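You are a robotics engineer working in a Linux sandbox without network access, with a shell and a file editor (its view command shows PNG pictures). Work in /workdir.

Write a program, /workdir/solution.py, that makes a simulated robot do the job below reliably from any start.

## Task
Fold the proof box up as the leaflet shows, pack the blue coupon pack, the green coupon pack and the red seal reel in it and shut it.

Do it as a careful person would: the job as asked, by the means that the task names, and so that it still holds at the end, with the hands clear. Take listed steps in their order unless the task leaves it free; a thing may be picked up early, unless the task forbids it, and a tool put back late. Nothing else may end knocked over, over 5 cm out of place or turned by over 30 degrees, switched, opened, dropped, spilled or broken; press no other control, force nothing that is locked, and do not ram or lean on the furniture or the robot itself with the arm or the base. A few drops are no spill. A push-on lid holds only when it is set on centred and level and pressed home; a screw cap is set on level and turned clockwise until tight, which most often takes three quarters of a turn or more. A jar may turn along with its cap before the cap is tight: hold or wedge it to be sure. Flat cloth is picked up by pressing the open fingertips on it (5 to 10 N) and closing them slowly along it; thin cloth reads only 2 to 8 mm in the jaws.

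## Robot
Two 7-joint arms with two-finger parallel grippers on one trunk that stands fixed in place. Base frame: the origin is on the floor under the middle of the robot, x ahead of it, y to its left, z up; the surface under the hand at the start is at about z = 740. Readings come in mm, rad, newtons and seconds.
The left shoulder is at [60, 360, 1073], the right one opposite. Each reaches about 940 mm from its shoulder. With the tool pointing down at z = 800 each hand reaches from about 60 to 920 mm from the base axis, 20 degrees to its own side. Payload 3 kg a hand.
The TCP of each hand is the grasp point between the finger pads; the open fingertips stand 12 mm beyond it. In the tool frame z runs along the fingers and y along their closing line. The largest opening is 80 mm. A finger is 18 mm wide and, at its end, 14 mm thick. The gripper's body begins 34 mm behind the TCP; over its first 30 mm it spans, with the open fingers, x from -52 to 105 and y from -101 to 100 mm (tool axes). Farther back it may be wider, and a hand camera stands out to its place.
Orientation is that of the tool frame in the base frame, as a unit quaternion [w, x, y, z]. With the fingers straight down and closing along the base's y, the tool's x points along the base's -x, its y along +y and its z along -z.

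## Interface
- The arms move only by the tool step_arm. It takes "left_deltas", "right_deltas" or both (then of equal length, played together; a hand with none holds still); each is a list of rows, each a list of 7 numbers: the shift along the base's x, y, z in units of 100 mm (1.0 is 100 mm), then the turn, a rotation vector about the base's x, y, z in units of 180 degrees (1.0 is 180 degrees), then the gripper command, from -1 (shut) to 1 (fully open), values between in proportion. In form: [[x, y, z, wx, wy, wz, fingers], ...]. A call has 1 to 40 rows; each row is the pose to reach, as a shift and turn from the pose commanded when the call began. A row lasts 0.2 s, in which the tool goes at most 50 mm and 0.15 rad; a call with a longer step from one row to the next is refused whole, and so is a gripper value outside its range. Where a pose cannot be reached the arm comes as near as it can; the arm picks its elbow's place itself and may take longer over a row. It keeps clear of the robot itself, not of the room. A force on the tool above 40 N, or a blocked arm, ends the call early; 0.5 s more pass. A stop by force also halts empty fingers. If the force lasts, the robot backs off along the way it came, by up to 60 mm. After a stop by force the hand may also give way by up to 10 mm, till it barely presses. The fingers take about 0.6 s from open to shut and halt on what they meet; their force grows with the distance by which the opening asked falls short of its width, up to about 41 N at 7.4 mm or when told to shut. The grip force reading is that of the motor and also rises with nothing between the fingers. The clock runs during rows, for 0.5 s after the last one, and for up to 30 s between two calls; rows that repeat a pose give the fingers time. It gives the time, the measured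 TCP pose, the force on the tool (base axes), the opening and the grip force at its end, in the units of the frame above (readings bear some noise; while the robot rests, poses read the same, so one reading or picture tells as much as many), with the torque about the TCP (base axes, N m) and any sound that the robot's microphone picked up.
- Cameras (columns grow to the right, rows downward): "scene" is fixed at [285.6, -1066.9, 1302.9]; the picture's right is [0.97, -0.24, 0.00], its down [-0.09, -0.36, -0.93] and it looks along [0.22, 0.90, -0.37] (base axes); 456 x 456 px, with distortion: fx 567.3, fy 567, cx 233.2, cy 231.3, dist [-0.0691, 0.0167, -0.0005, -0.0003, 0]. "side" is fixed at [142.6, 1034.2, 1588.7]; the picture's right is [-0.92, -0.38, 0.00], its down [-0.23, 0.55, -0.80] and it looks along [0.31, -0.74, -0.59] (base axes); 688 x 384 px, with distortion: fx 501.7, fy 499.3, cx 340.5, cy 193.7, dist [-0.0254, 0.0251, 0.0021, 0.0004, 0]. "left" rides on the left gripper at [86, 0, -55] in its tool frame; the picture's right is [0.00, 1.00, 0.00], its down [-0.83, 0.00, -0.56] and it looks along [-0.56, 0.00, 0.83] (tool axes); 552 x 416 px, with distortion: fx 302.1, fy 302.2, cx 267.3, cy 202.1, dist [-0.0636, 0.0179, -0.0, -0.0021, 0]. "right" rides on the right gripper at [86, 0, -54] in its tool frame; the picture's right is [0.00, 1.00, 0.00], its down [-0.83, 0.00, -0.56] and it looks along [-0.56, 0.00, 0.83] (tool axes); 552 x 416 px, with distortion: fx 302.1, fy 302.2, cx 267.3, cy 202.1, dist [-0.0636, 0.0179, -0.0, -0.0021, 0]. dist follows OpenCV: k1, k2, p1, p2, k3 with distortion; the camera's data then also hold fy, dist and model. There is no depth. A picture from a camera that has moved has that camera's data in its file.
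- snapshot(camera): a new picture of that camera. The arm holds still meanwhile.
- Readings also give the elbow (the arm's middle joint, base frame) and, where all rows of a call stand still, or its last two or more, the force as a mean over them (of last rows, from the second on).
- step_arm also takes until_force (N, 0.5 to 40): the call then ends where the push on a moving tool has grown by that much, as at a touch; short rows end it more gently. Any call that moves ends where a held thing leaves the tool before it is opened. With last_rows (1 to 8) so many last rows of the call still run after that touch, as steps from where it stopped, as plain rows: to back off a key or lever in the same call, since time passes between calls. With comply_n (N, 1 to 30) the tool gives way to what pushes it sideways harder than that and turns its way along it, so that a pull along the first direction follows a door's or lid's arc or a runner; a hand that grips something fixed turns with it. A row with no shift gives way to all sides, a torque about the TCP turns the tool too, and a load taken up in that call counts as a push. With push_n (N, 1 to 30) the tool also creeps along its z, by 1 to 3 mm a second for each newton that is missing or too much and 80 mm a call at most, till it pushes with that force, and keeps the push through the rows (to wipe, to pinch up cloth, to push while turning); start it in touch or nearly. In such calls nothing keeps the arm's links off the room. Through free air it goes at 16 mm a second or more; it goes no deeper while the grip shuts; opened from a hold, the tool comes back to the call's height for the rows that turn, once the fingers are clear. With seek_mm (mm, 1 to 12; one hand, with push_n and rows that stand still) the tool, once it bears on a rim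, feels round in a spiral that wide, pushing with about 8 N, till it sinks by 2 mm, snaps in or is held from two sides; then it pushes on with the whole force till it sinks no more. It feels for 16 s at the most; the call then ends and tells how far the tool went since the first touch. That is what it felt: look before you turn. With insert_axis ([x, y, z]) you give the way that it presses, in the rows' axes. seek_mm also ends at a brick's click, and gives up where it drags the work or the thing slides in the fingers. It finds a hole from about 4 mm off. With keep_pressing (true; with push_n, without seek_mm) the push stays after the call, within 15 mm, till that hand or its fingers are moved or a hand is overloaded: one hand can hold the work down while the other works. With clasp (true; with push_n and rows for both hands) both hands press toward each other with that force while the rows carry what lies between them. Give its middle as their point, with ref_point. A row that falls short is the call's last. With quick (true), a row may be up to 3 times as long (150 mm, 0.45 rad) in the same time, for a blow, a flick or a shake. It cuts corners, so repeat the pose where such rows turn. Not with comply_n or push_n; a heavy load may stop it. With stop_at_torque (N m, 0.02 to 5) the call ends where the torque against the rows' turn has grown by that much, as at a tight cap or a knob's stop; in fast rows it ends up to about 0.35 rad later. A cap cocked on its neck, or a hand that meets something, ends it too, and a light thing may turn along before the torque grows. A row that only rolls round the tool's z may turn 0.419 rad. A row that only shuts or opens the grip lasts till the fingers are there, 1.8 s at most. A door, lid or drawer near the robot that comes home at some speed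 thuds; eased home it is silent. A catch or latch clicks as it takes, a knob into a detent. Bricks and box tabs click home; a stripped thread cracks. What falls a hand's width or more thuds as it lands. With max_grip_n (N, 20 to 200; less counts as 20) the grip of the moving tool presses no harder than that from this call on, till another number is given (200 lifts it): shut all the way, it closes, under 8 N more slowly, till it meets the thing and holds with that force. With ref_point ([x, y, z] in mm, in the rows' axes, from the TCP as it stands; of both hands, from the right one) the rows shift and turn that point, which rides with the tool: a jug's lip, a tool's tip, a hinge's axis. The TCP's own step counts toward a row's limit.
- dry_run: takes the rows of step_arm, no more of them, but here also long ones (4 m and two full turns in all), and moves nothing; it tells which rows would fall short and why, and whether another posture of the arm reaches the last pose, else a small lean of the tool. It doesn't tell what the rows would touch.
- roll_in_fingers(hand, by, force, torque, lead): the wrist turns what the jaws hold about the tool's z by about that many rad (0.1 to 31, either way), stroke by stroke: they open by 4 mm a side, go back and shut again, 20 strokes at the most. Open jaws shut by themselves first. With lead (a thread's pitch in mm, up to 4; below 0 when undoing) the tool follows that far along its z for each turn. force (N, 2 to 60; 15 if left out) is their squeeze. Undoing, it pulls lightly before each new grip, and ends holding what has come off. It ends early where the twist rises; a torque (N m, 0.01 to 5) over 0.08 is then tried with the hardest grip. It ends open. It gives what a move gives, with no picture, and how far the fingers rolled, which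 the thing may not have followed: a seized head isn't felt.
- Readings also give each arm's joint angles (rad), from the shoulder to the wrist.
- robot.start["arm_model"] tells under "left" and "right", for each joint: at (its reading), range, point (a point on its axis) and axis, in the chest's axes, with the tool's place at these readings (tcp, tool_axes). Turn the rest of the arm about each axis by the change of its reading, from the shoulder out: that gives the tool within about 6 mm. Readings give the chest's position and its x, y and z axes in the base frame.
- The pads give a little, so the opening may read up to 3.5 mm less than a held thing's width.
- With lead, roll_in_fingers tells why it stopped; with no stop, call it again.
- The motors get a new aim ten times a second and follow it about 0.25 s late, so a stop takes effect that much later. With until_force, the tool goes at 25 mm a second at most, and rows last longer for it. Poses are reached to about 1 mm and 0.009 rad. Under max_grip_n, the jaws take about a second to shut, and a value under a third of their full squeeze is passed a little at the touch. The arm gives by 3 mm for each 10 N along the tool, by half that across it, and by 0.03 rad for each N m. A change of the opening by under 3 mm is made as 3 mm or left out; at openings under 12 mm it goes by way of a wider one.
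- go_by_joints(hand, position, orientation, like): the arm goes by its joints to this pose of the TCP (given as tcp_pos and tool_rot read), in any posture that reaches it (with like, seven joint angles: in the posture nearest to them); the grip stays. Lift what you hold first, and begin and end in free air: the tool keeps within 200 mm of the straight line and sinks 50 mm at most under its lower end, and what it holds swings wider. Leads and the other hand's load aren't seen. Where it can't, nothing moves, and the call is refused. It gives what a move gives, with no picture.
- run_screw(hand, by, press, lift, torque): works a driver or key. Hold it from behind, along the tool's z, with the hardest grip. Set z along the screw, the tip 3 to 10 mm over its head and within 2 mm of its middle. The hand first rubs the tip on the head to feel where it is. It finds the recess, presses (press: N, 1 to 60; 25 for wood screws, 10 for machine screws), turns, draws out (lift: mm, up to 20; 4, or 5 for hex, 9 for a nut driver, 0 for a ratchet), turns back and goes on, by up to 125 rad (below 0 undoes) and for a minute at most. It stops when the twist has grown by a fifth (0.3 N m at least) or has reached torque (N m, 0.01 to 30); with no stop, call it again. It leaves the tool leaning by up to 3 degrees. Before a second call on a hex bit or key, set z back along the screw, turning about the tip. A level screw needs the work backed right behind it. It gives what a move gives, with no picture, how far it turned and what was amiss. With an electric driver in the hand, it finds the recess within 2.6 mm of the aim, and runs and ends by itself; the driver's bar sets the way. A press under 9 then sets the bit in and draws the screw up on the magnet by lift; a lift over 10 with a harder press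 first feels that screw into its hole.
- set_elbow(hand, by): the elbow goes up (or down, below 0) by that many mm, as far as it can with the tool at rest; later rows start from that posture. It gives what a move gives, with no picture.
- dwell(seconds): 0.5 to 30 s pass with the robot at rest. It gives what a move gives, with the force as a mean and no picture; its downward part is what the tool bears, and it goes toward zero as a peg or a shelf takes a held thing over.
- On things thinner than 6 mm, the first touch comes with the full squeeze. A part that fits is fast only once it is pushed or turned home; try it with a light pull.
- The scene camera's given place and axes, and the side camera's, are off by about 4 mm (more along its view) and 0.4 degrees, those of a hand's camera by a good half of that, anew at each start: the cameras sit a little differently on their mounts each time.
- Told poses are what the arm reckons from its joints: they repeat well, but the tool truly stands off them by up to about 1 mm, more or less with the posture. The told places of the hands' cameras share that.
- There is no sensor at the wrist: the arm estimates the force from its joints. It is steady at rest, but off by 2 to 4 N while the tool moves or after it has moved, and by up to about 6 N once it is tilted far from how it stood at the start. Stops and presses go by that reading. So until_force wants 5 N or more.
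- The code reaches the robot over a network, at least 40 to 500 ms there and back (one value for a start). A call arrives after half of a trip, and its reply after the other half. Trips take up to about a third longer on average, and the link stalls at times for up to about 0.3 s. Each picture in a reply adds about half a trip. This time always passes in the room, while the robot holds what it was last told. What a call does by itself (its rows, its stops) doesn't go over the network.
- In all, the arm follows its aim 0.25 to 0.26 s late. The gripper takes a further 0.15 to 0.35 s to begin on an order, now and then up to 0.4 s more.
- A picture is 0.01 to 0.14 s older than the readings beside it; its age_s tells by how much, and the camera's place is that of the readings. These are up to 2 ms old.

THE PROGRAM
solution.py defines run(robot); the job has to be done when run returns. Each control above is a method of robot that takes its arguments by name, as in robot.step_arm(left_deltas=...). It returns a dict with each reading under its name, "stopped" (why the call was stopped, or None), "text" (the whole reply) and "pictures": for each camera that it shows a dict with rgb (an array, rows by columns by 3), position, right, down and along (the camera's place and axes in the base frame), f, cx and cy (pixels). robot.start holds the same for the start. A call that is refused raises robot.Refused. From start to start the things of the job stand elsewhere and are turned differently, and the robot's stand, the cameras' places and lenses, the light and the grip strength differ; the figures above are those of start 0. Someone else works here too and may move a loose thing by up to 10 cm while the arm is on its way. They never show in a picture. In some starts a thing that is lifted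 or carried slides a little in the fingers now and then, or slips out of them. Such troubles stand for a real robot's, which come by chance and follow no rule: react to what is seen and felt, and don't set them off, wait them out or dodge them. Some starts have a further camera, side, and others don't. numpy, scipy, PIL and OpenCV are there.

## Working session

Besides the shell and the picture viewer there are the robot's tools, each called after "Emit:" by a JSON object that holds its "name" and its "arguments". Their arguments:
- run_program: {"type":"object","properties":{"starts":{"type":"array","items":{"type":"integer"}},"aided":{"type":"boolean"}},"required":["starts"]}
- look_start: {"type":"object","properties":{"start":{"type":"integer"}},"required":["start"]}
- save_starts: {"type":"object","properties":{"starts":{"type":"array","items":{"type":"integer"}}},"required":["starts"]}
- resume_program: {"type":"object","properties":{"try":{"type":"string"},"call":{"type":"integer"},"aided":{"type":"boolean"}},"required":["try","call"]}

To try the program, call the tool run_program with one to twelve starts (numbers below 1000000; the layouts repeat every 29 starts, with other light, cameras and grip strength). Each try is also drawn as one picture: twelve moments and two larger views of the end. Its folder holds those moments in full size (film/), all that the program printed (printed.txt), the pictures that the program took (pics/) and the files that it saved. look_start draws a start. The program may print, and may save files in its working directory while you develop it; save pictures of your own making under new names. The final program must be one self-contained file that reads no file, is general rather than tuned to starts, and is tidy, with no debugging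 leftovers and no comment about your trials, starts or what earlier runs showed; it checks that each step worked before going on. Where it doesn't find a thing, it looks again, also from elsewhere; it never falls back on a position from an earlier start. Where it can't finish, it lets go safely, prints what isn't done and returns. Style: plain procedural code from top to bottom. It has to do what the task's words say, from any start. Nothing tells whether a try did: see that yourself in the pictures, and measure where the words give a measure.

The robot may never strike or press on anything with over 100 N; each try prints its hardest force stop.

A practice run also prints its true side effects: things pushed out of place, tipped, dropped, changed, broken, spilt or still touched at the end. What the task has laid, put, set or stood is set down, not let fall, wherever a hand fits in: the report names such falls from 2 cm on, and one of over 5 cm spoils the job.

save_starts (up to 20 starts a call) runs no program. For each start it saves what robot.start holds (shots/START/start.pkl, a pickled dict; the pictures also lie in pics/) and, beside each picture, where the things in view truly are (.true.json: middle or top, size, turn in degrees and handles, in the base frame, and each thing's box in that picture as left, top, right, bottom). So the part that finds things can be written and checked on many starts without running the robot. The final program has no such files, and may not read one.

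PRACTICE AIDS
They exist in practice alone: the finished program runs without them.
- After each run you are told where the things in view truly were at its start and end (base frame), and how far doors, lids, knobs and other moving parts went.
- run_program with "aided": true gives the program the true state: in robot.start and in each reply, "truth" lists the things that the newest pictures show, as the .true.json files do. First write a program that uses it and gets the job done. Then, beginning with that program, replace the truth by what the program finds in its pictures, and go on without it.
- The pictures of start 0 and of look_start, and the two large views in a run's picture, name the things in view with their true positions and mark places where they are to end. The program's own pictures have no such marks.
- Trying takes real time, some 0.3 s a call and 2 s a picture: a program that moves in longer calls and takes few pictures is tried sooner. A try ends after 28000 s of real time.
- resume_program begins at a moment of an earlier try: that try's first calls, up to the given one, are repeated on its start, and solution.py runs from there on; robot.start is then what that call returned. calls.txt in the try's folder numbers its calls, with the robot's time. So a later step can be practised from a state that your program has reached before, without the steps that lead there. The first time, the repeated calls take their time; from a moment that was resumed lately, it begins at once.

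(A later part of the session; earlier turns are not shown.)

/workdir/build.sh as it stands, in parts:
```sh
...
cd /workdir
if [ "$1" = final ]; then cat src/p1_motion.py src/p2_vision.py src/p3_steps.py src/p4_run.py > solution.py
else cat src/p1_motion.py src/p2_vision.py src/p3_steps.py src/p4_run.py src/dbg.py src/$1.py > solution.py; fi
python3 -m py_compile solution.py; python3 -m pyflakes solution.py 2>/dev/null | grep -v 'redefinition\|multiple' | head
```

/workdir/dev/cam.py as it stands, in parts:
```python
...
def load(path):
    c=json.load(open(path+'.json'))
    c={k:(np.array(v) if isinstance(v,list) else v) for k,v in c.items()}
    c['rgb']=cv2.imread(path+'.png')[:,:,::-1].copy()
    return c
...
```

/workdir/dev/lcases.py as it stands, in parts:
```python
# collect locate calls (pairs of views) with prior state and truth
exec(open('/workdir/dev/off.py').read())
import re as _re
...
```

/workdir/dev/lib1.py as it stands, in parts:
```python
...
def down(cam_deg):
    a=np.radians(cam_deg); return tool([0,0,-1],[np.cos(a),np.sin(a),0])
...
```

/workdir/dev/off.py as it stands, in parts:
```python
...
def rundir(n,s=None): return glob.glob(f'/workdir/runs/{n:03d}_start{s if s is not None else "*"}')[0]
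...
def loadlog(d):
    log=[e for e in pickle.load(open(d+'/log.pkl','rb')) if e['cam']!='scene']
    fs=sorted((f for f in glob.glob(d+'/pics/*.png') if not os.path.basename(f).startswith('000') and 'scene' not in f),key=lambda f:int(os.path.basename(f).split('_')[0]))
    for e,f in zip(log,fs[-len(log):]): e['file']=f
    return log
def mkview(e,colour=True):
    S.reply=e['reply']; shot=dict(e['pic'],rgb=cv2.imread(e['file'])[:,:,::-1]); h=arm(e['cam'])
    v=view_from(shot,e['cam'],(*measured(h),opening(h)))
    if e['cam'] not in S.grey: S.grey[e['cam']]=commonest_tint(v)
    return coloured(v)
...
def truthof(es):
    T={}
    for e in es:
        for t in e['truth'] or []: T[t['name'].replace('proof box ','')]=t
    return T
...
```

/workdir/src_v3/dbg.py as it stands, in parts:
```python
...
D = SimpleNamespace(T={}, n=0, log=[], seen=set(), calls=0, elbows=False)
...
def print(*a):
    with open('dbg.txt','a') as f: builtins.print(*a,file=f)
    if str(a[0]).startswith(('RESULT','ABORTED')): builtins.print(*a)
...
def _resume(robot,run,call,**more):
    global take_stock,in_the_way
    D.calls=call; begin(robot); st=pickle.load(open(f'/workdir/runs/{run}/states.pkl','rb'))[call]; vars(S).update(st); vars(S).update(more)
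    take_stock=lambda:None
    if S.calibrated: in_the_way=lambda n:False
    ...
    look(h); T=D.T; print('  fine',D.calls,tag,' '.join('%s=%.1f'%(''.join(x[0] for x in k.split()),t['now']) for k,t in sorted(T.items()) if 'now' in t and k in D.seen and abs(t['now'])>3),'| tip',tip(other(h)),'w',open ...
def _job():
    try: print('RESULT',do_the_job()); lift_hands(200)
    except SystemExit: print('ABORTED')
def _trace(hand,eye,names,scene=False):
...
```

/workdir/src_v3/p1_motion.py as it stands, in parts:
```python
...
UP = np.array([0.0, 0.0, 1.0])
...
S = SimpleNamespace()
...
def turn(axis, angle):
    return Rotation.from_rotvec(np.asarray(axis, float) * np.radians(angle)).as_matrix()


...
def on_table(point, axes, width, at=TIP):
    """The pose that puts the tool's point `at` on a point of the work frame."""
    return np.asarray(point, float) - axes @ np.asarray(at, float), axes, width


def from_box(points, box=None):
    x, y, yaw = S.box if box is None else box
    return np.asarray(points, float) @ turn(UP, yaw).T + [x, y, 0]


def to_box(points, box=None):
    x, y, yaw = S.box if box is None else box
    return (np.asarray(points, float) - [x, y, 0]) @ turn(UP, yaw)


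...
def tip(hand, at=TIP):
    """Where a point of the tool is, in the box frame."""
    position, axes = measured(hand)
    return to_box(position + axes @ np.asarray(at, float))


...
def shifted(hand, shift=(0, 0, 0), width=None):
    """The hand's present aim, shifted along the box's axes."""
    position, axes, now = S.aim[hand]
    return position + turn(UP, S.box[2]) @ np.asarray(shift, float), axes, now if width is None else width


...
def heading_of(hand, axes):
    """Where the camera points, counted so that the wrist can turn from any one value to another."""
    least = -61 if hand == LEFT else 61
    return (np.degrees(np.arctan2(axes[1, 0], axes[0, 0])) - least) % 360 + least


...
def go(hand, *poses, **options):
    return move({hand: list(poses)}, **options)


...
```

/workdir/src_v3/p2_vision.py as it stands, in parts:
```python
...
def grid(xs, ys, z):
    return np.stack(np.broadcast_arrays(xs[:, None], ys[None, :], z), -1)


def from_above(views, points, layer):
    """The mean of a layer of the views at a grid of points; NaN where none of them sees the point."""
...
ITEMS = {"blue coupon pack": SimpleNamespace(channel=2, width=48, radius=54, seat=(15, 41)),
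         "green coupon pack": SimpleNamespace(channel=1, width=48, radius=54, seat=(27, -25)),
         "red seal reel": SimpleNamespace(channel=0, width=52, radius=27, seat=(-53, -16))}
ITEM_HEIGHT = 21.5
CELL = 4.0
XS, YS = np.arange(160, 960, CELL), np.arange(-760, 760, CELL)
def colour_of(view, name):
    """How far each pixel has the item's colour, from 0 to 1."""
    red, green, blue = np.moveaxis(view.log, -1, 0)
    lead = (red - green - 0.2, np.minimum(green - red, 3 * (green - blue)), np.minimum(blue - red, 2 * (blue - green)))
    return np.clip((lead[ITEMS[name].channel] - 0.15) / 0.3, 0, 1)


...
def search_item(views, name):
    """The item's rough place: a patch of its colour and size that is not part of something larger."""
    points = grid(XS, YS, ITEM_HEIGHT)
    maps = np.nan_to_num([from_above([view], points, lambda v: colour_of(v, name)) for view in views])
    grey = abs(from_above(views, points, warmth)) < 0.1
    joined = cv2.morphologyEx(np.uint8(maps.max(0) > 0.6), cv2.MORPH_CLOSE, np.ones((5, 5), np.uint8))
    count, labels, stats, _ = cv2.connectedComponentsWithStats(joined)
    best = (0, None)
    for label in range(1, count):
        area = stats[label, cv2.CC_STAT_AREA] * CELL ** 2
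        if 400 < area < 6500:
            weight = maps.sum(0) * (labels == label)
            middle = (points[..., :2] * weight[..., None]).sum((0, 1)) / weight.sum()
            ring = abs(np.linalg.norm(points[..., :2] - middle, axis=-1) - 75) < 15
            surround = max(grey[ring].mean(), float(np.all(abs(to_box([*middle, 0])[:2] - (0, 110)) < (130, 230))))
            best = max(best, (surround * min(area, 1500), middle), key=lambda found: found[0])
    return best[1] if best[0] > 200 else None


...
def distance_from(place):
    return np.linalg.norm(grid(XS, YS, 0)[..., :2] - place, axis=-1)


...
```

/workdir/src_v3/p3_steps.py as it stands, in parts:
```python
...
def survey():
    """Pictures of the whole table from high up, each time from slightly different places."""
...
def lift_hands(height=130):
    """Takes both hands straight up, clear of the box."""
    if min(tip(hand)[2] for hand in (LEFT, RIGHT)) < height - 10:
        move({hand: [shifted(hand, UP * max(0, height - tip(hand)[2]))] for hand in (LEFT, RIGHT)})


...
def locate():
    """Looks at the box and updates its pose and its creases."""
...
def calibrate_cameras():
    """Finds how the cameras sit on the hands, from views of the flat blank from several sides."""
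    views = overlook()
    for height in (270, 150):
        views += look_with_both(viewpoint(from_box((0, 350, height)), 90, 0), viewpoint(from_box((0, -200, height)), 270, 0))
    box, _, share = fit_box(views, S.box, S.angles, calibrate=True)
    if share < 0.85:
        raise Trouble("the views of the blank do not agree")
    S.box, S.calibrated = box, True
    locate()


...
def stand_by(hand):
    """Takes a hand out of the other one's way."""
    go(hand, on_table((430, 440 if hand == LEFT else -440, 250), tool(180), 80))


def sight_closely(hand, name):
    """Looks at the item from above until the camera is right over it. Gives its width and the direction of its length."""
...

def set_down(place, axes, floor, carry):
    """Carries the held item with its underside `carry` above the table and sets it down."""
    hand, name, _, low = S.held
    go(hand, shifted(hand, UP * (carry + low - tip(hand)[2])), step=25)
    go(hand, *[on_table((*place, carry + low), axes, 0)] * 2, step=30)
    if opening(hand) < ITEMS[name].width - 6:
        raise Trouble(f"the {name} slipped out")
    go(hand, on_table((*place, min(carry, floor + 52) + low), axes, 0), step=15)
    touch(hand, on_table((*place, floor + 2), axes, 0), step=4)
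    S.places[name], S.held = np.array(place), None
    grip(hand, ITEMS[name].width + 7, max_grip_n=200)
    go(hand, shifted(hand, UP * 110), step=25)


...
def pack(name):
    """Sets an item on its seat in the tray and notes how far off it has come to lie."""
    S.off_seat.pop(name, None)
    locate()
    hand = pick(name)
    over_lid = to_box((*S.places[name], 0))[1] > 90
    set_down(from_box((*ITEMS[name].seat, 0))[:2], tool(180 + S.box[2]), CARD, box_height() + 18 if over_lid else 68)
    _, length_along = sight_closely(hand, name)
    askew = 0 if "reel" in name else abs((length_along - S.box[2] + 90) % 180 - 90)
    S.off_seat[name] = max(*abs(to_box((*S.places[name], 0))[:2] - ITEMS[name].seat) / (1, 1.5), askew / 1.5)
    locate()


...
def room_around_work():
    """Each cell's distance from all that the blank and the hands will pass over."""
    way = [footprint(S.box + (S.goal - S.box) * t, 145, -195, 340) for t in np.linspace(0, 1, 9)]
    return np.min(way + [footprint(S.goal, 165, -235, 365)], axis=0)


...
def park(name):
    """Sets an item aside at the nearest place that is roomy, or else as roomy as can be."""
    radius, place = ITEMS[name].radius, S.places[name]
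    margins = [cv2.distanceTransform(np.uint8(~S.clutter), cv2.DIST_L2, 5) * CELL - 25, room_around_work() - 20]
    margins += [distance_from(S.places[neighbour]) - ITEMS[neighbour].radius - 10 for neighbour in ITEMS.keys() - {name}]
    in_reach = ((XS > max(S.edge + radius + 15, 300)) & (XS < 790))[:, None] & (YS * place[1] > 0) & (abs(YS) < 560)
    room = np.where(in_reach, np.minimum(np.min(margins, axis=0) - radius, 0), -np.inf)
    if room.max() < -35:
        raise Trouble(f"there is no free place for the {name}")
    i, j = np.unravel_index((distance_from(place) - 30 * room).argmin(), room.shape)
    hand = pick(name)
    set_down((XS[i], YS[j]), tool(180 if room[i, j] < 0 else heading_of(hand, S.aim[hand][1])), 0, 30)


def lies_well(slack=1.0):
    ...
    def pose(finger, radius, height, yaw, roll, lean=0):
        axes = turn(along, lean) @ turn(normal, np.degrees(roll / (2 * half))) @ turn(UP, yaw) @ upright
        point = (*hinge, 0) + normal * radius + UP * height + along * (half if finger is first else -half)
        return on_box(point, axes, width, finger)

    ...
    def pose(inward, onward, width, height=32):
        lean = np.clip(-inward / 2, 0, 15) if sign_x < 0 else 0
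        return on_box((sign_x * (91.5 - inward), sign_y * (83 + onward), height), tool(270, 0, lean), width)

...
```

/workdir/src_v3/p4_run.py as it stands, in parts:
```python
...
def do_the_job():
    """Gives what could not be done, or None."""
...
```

View /workdir/dev/a.png

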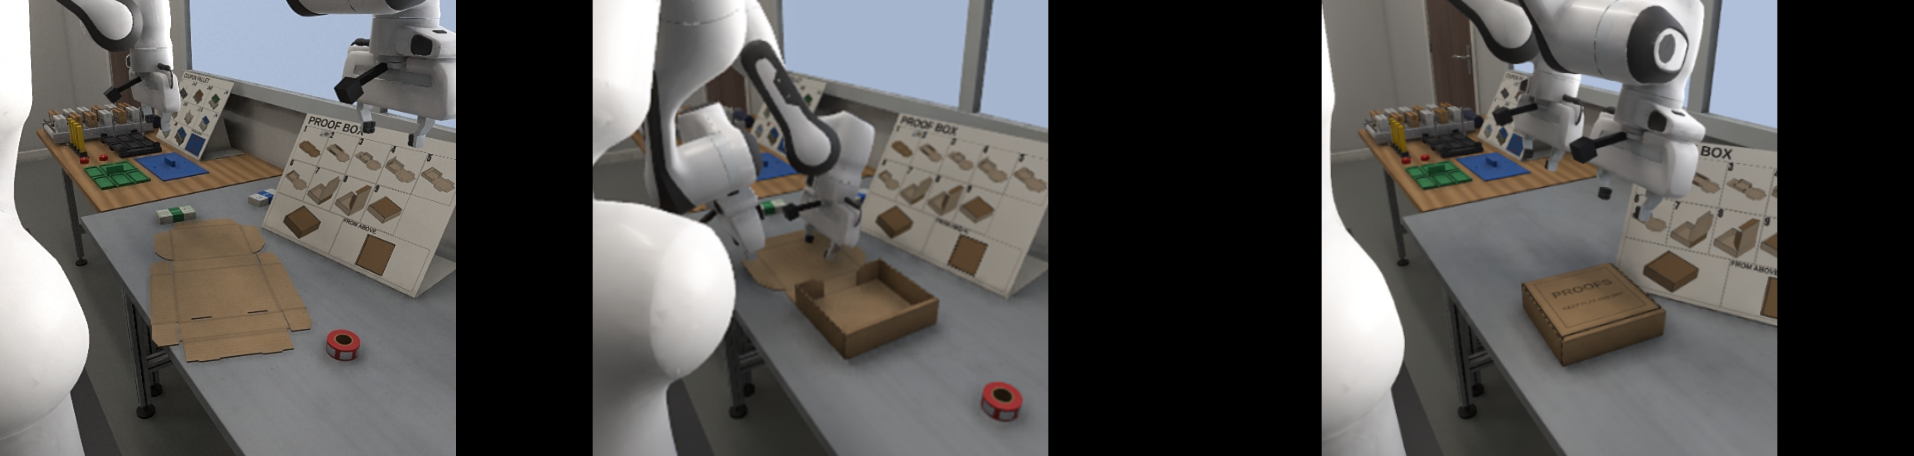

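```bash
cd /workdir && cat > dev/leaf.py <<'EOF'
import pickle,glob,os,numpy as np
n=0; seen={}
for d in sorted(glob.glob('/workdir/runs/1[0-3]*')+glob.glob('/workdir/runs/09*')):
    if not os.path.exists(d+'/log.pkl'): continue
    try: log=pickle.load(open(d+'/log.pkl','rb'))
    except Exception: continue
    last=None; prev=None
    for e in log:
        for t in e.get('truth') or []:
            if t['name']=='leaflet':
                c=np.array([*t['centre'][:2],t.get('yaw',0)])
                if last is None: n+=1; seen.setdefault(int(d.split('start')[1].split('_')[0])%29,t)
                elif np.any(abs(c-last)>1.5): print(os.path.basename(d),prev['call'],prev['who'][:40],'->',e['call'],e['who'][:40],last,c-last)
                last=c; prev=e
print(n,len(seen)); print(seen[min(seen)])
for k in sorted(seen): t=seen[k]; print(k,t['centre'],t.get('size'),t.get('yaw'),end=' | ')
EOF
python3 dev/leaf.py
```

```text
105_start9 380 persist/pack/pick -> 446 pick/sight_closely/sight_closely [800.   2. -80.] [ -36. -176.   20.]
107_start38 425 persist/pack/pick -> 473 pick/sight_closely/sight_closely [800.   2. -80.] [ -38. -166.   20.]
107_start38 475 persist/pack/pick -> 569 shut/locate/locate [ 762. -164.  -60.] [2. 0. 0.]
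110_start38 360 persist/pack/pick -> 408 pick/sight_closely/sight_closely [800.   2. -80.] [ -34. -179.   21.]
117_start125 370 pick/propped_up/propped_up -> 418 pick/sight_closely/sight_closely [800.   2. -80.] [ -38. -175.   21.]
137_start154 511 pick/propped_up/propped_up -> 559 pick/sight_closely/sight_closely [800.   2. -80.] [ -40. -175.   22.]
95 25
{'name': 'leaflet', 'centre': [907.0, -42.0, 873.0], 'size': [420.0, 193.0, 265.0], 'yaw': -88.0, 'tilt': 0, 'foot_top_z': [740.0, 1005.0]}
0 [907.0, -42.0, 873.0] [420.0, 193.0, 265.0] -88.0 | 1 [756.0, 55.0, 873.0] [420.0, 193.0, 265.0] -99.0 | 3 [979.0, 108.0, 873.0] [420.0, 193.0, 265.0] -84.0 | 4 [957.0, -58.0, 873.0] [420.0, 193.0, 265.0] -95.0 | 6 [963.0, -23.0, 873.0] [420.0, 193.0, 265.0] -85.0 | 7 [860.0, -110.0, 873.0] [420.0, 193.0, 265.0] -84.0 | 8 [736.0, -192.0, 873.0] [420.0, 193.0, 265.0] -98.0 | 9 [800.0, 2.0, 873.0] [420.0, 193.0, 265.0] -80.0 | 10 [820.0, 22.0, 873.0] [420.0, 193.0, 265.0] -86.0 | 11 [922.0, 100.0, 873.0] [420.0, 193.0, 265.0] -87.0 | 12 [897.0, -34.0, 873.0] [420.0, 193.0, 265.0] -99.0 | 13 [860.0, -70.0, 873.0] [420.0, 193.0, 265.0] -93.0 | 14 [897.0, 116.0, 873.0] [420.0, 193.0, 265.0] -82.0 | 15 [934.0, 32.0, 873.0] [420.0, 193.0, 265.0] -94.0 | 16 [882.0, -95.0, 873.0] [420.0, 193.0, 265.0] -95.0 | 18 [973.0, -30.0, 873.0] [420.0, 193.0, 265.0] -100.0 | 19 [836.0, -39.0, 873.0] [420.0, 193.0, 265.0] -93.0 | 20 [787.0, -212.0, 873.0] [420.0, 193.0, 265.0] -83.0 | 21 [821.0, -67.0, 873.0] [420.0, 193.0, 265.0] -87.0 | 22 [796.0, -173.0, 873.0] [420.0, 193.0, 265.0] -97.0 | 23 [682.0, 134.0, 873.0] [420.0, 193.0, 265.0] -83.0 | 25 [775.0, 12.0, 873.0] [420.0, 193.0, 265.0] -83.0 | 26 [961.0, 57.0, 873.0] [420.0, 193.0, 265.0] -76.0 | 27 [945.0, 118.0, 873.0] [420.0, 193.0, 265.0]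 -85.0 | 28 [826.0, -185.0, 873.0] [420.0, 193.0, 265.0] -77.0 | 
```

```bash
cd /workdir && python3 - <<'EOF'
p='src/p3_steps.py'; s=open(p).read()
s=s.replace('''def set_down(place, axes, floor, carry):
    """Carries the held item with its underside `carry` above the table and sets it down."""
    hand, name, _, low = S.held
    go(hand, shifted(hand, UP * (carry + low - tip(hand)[2])), step=25)
    go(hand, *[on_table((*place, carry + low), axes, 0)] * 2, step=30)
''','''def carry_to(hand, pose):
    """Where the straight way would brush past something at the back of the table, keeps nearer to the robot."""
    ends, free = (S.aim[hand], pose), clearance()
    room = [free.flat[distance_from(point[:2]).argmin()] for point in np.linspace(ends[0][0], pose[0], 20)]
    if min(room) < min(160, room[0] - 5, room[-1] - 5):
        for position, axes, width in ends:
            go(hand, (np.minimum(position, (S.goal[0] + 30, np.inf, np.inf)), axes, width), step=30)
    go(hand, pose, pose, step=30)


def set_down(place, axes, floor, carry):
    """Carries the held item with its underside `carry` above the table and sets it down."""
    hand, name, _, low = S.held
    go(hand, shifted(hand, UP * (carry + low - tip(hand)[2])), step=25)
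    carry_to(hand, on_table((*place, carry + low), axes, 0))
''')
s=s.replace('''    _, length_along = sight_closely(hand, name)
    askew = 0 if "reel" in name else abs((length_along - S.box[2] + 90) % 180 - 90)
    S.off_seat[name] = max(*abs(to_box((*S.places[name], 0))[:2] - ITEMS[name].seat) / (1, 1.5), askew / 1.5)
    locate()
''','''    _, length_along = sight_closely(hand, name)
    locate()
    askew = 0 if "reel" in name else abs((length_along - S.box[2] + 90) % 180 - 90)
    S.off_seat[name] = max(*abs(to_box((*S.places[name], 0))[:2] - ITEMS[name].seat) / (1, 1.5), askew / 1.5)
''')
s=s.replace('''    margins = [cv2.distanceTransform(np.uint8(~S.clutter), cv2.DIST_L2, 5) * CELL - 25, room_around_work() - 20]
''','''    margins = [clearance() - 25, room_around_work() - 20]
''')
s=s.replace('''heading_of(hand, S.aim[hand][1])), 0, 30)
''','''heading_of(hand, S.aim[hand][1])), 0, 30)
    stand_by(hand)
''')
open(p,'w').write(s)
p='src/p2_vision.py'; s=open(p).read()
s+='''

def clearance():
    """Each cell's distance from the things that have no part in the job."""
    return cv2.distanceTransform(np.uint8(~S.clutter), cv2.DIST_L2, 5) * CELL
'''
open(p,'w').write(s)
EOF
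cat > dev/cl.py <<'EOF'
# clutter maps with carry ways and true leaflet outline per layout
exec(open('/workdir/dev/off.py').read())
done={}; ims=[]
for d in sorted(glob.glob('/workdir/runs/1[1-3]*'),reverse=True):
    k=int(d.split('start')[1].split('_')[0])%29
    if k in done or not os.path.exists(d+'/states.pkl'): continue
    st=pickle.load(open(d+'/states.pkl','rb')); calls=sorted(st)
    cal=[c for c in calls if st[c]['calibrated']]
    if not cal or st[calls[0]]['calibrated']: continue
    done[k]=1; vars(S).update(st[cal[0]]); first=st[calls[0]]['places']
    L=[t for e in pickle.load(open(d+'/log.pkl','rb')) for t in e.get('truth') or [] if t['name']=='leaflet'][:1]
    free=clearance(); im=np.dstack([np.where(S.clutter,90,np.where(free<160,215,255)).astype(np.uint8)]*3).copy()
    px=lambda p:(int((p[1]-YS[0])/CELL),int((p[0]-XS[0])/CELL))
    poly=None
    if L:
        t=L[0]; poly=(np.array([(a*210,b*96,0) for a,b in((1,1),(1,-1),(-1,-1),(-1,1))])@turn(UP,t['yaw']).T+t['centre'])*S.mirror
        cv2.polylines(im,[np.int32([px(p) for p in poly])],True,(255,0,255),1)
    out=[]
    for n,p in S.places.items():
        for a,b in ((first[n],p),(p,from_box((*ITEMS[n].seat,0))[:2])):
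            if np.linalg.norm(a-b)<15: continue
            pts=np.linspace(a,b,20); room=[free.flat[distance_from(q).argmin()] for q in pts]
            det=min(room)<min(160,room[0]-5,room[-1]-5)
            true=min(-cv2.pointPolygonTest(np.float32(poly[:,:2]),tuple(map(float,q)),True) for q in pts) if L else 999
            cv2.line(im,px(a),px(b),(0,0,255) if det else (0,150,0),2)
            if det or true<150: out.append((n[:4],a.round(),b.round(),'detour' if det else '',round(room[0]),round(min(room)),'true',round(true)))
    im=np.ascontiguousarray(im[::-1,::-1]); cv2.putText(im,str(k),(5,195),0,0.7,(255,0,0),2); ims.append((k,im))
    for o in out: print(k,*o)
ims=[i for k,i in sorted(ims,key=lambda t:t[0])]; ims+=[ims[0]*0]*(-len(ims)%5)
cv2.imwrite('dev/a.png',cv2.resize(np.vstack([np.hstack(ims[i:i+5]) for i in range(0,len(ims),5)]),None,fx=.75,fy=.75,interpolation=cv2.INTER_AREA))
print(len(done))
EOF
python3 dev/cl.py
```

```text
1 gree [632. 326.] [ 470. -145.] detour 86 79 true 75
0 gree [744. 424.] [ 585. -147.]  128 128 true 128
28 gree [452. 381.] [ 528. -139.] detour 79 0 true 176
27 blue [735. 326.] [581. -83.]  102 102 true 97
26 gree [748. 362.] [768. 396.]  149 149 true 142
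26 gree [768. 396.] [ 596. -141.] detour 152 108 true 96
25 gree [602. 347.] [ 489. -140.] detour 155 95 true 83
22 blue [ 650. -758.] [514. -73.] detour 144 110 true 101
22 gree [718. 275.] [ 526. -139.] detour 176 109 true 104
21 gree [608. 328.] [ 527. -138.]  124 124 true 137
19 gree [680. 324.] [ 533. -133.]  80 80 true 113
18 blue [670. 330.] [586. -72.] detour 82 70 true 268
15 gree [728. 299.] [740. 324.]  143 140 true 135
15 gree [740. 324.] [ 588. -141.]  144 139 true 131
14 gree [644. 410.] [ 533. -141.]  136 136 true 147
13 gree [720. 447.] [ 530. -146.]  108 108 true 145
13 red  [ 553. -213.] [ 716. -212.]  222 58 true 40
13 red  [ 716. -212.] [ 450. -135.]  58 58 true 40
12 gree [804. 261.] [ 589. -140.] detour 118 105 true 999
9 blue [776. 336.] [493. -76.] detour 84 8 true -2
9 gree [532. 400.] [ 504. -143.]  104 104 true 147
8 blue [638. 173.] [684. 192.]  162 162 true 147
8 blue [684. 192.] [458. -70.] detour 176 106 true 96
7 gree [744. 264.] [ 532. -139.] detour 140 101 true 81
6 gree [749. 287.] [768. 312.]  157 157 true 149
6 gree [768. 312.] [ 594. -140.] detour 164 134 true 124
4 gree [833. 255.] [ 594. -140.] detour 117 100 true 999
3 gree [785. 370.] [ 592. -140.] detour 114 109 true 94
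29
```

View /workdir/dev/a.png

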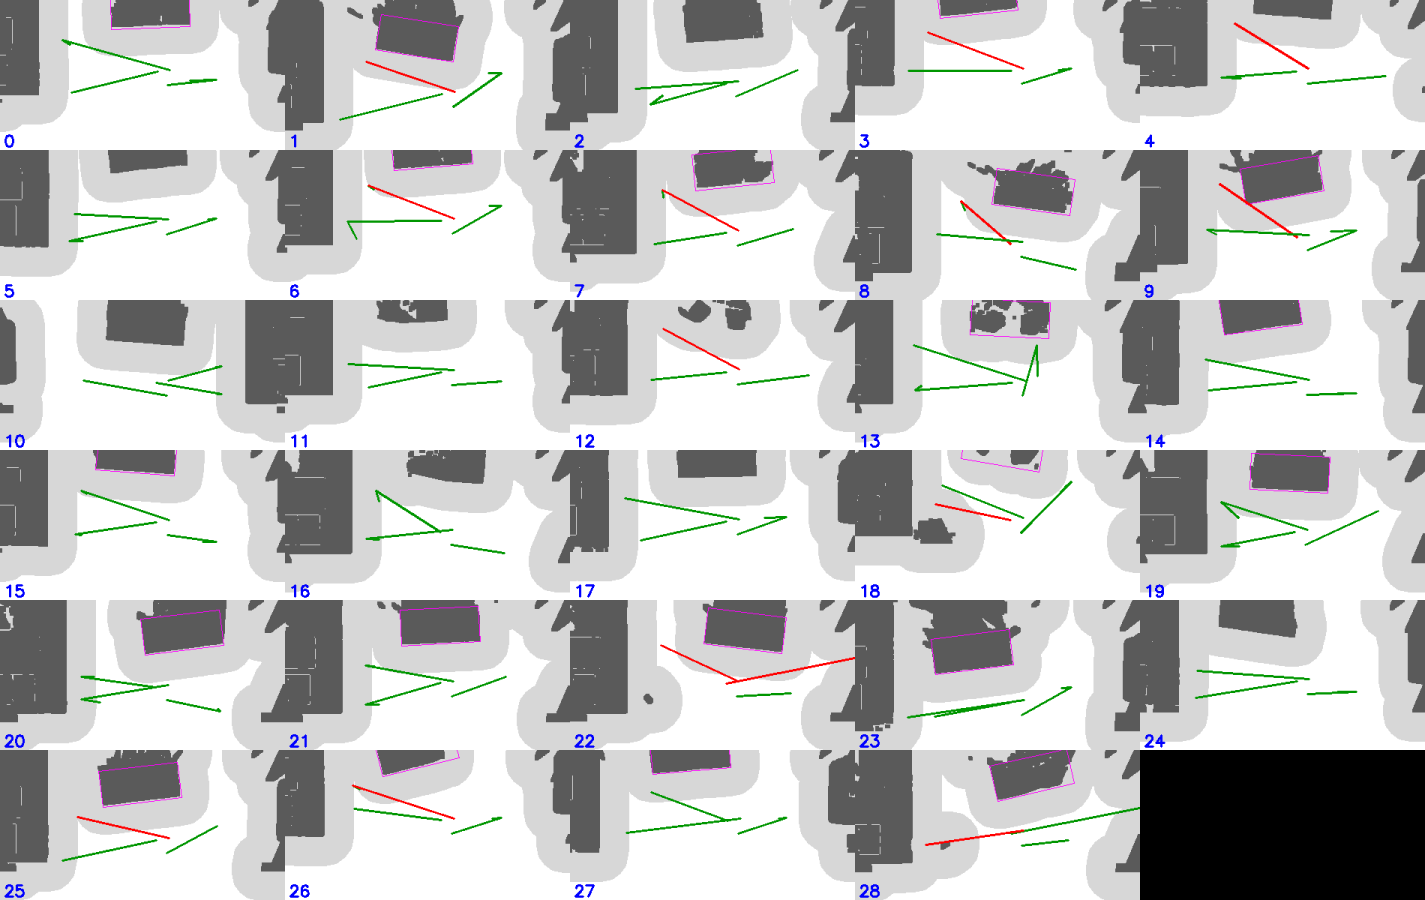

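```bash
cd /workdir && cat > dev/si.py <<'EOF'
exec(open('/workdir/dev/off.py').read())
rows=[]
for s in (167,173):
    d=rundir(138,s); log=loadlog(d); st=pickle.load(open(d+'/states.pkl','rb')); vars(S).update(st[min(st)]); S.mount=dict(S.mount)
    views=[mkview(e) for e in log[:6]]
    name='blue coupon pack'
    points = grid(XS, YS, ITEM_HEIGHT)
    maps = np.nan_to_num([from_above([view], points, lambda v: colour_of(v, name)) for view in views])
    grey = abs(from_above(views, points, warmth)) < 0.1
    joined = cv2.morphologyEx(np.uint8(maps.max(0) > 0.6), cv2.MORPH_CLOSE, np.ones((5, 5), np.uint8))
    count, labels, stats, _ = cv2.connectedComponentsWithStats(joined)
    for label in range(1, count):
        area = stats[label, cv2.CC_STAT_AREA] * CELL ** 2
        if area>300:
            weight = maps.sum(0) * (labels == label)
            middle = (points[..., :2] * weight[..., None]).sum((0, 1)) / weight.sum()
            ring = abs(np.linalg.norm(points[..., :2] - middle, axis=-1) - 75) < 15
            print(s,middle,area,round(grey[ring].mean(),2),round(weight.sum()))
    rgb=np.dstack([np.nan_to_num(from_above(views,points,lambda v:v.rgb[...,k])) for k in(2,1,0)]).astype(np.uint8)
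    rows.append(np.hstack([rgb[::-1,::-1],np.dstack([joined*255,np.uint8(grey)*120,np.uint8(grey)*120])[::-1,::-1]]))
cv2.imwrite('dev/a.png',cv2.resize(np.vstack(rows),None,fx=1.8,fy=1.8))
EOF
python3 dev/si.py; grep -h "^stock" runs/1[0-3]*/dbg.txt | grep -- "-[67][0-9][0-9]\.0\]\| [67][0-9][0-9]\.0\]" | cut -c1-150
```

```text
167 [427.4 334.3] 1680.0 0.89 272
167 [ 649.7 -758.3] 1472.0 0.92 84
167 [658.2 655. ] 29088.0 0.0 2506
167 [792.8 751.8] 304.0 0.0 18
173 [448.4 276.5] 1584.0 0.75 261
173 [ 648.9 -758.1] 1536.0 0.92 87
173 [661.3 654.3] 28816.0 0.03 2495
173 [794.1 751.7] 336.0 0.04 20
stock: goal [ 496. -114.    0.] edge 296.0 {'blue': [651.0, -757.0], 'gree': [718.0, 276.0], 'red ': [463.0, -417.0]}
stock: goal [ 496. -114.    0.] edge 296.0 {'blue': [636.0, -759.0], 'gree': [453.0, 382.0], 'red ': [481.0, -379.0]}
stock: goal [ 496. -114.    0.] edge 292.0 {'blue': [643.0, -757.0], 'gree': [719.0, 275.0], 'red ': [461.0, -418.0]}
stock: goal [ 492. -114.    0.] edge 298.0 {'blue': [645.0, -758.0], 'gree': [452.0, 381.0], 'red ': [480.0, -379.0]}
stock: goal [ 496. -114.    0.] edge 298.0 {'blue': [650.0, -758.0], 'gree': [718.0, 275.0], 'red ': [461.0, -419.0]}
stock: goal [ 496. -114.    0.] edge 296.0 {'blue': [649.0, -758.0], 'gree': [452.0, 381.0], 'red ': [480.0, -379.0]}
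```

View /workdir/dev/a.png

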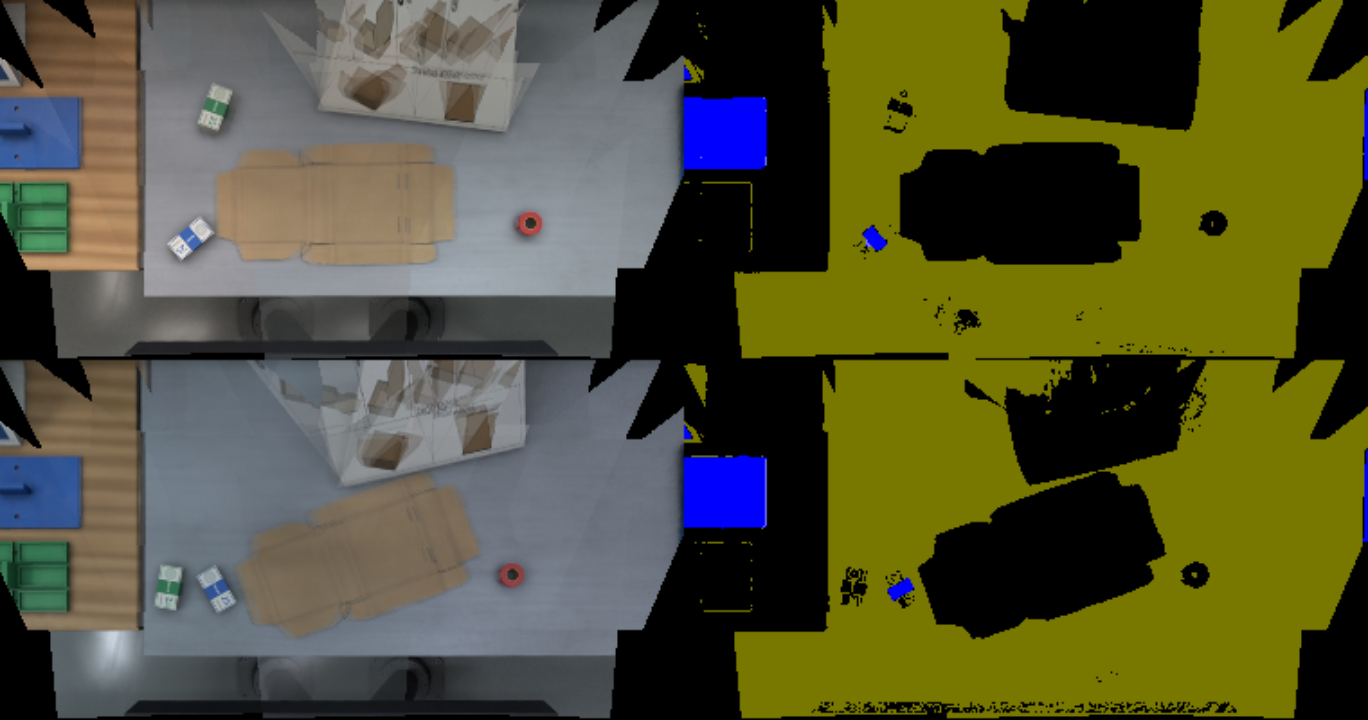

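```bash
cd /workdir && python3 - <<'EOF'
p='src/p2_vision.py'; s=open(p).read()
s=s.replace('''        if 400 < area < 6500:
            weight''','''        if 400 < area < 6500 and label not in labels[[0, -1]] and label not in labels[:, [0, -1]]:
            weight''')
open(p,'w').write(s)
p='src/dbg.py'; s=open(p).read()
s=s.replace('''def _job():
    try: print('RESULT',do_the_job()); lift_hands(200)
''','''def _leaf():
    L=[np.array([*t['centre'][:2],t['yaw']]) for e in D.log for t in e.get('truth') or [] if t['name']=='leaflet']
    return L[-1]-L[0] if L else None
def _job():
    try:
        r=do_the_job(); lift_hands(200); S.robot.snapshot(camera='scene'); survey(); print('RESULT',r,'leaflet moved',_leaf())
''')
open(p,'w').write(s)
EOF
cat > dev/si2.py <<'EOF'
# first sighting of the items against the truth, over all logged whole runs
exec(open('/workdir/dev/off.py').read())
n=0
for d in sorted(glob.glob('/workdir/runs/1[0-4]*')):
    if not os.path.exists(d+'/states.pkl'): continue
    st=pickle.load(open(d+'/states.pkl','rb')); s0=st[min(st)]
    if s0['calibrated'] or not s0['places']: continue
    log=loadlog(d); es=[e for e in log if 'survey' in e['who'] and e['call']<min(st)][-6:]
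    if len(es)<6 or es[0]['truth'] is None: continue
    vars(S).update(s0); S.grey=dict(S.grey); views=[mkview(e) for e in es]; T=truthof([e for e in log if e['call']<=min(st)][::-1]); n+=1
    for name in ITEMS:
        p=search_item(views,name)
        if name in T and (p is None or np.linalg.norm(p-np.array(T[name]['centre'][:2])*S.mirror[:2])>10): print(d[-12:],name,p,T[name]['centre'])
print(n)
EOF
python3 dev/si2.py; ./build.sh t2
```

```text
/105_start26 green coupon pack [745.7 361.6] [755.0, 368.0, 750.0]
/110_start83 red seal reel [ 549.5 -397. ] [557.0, -405.0, 751.0]
100
```

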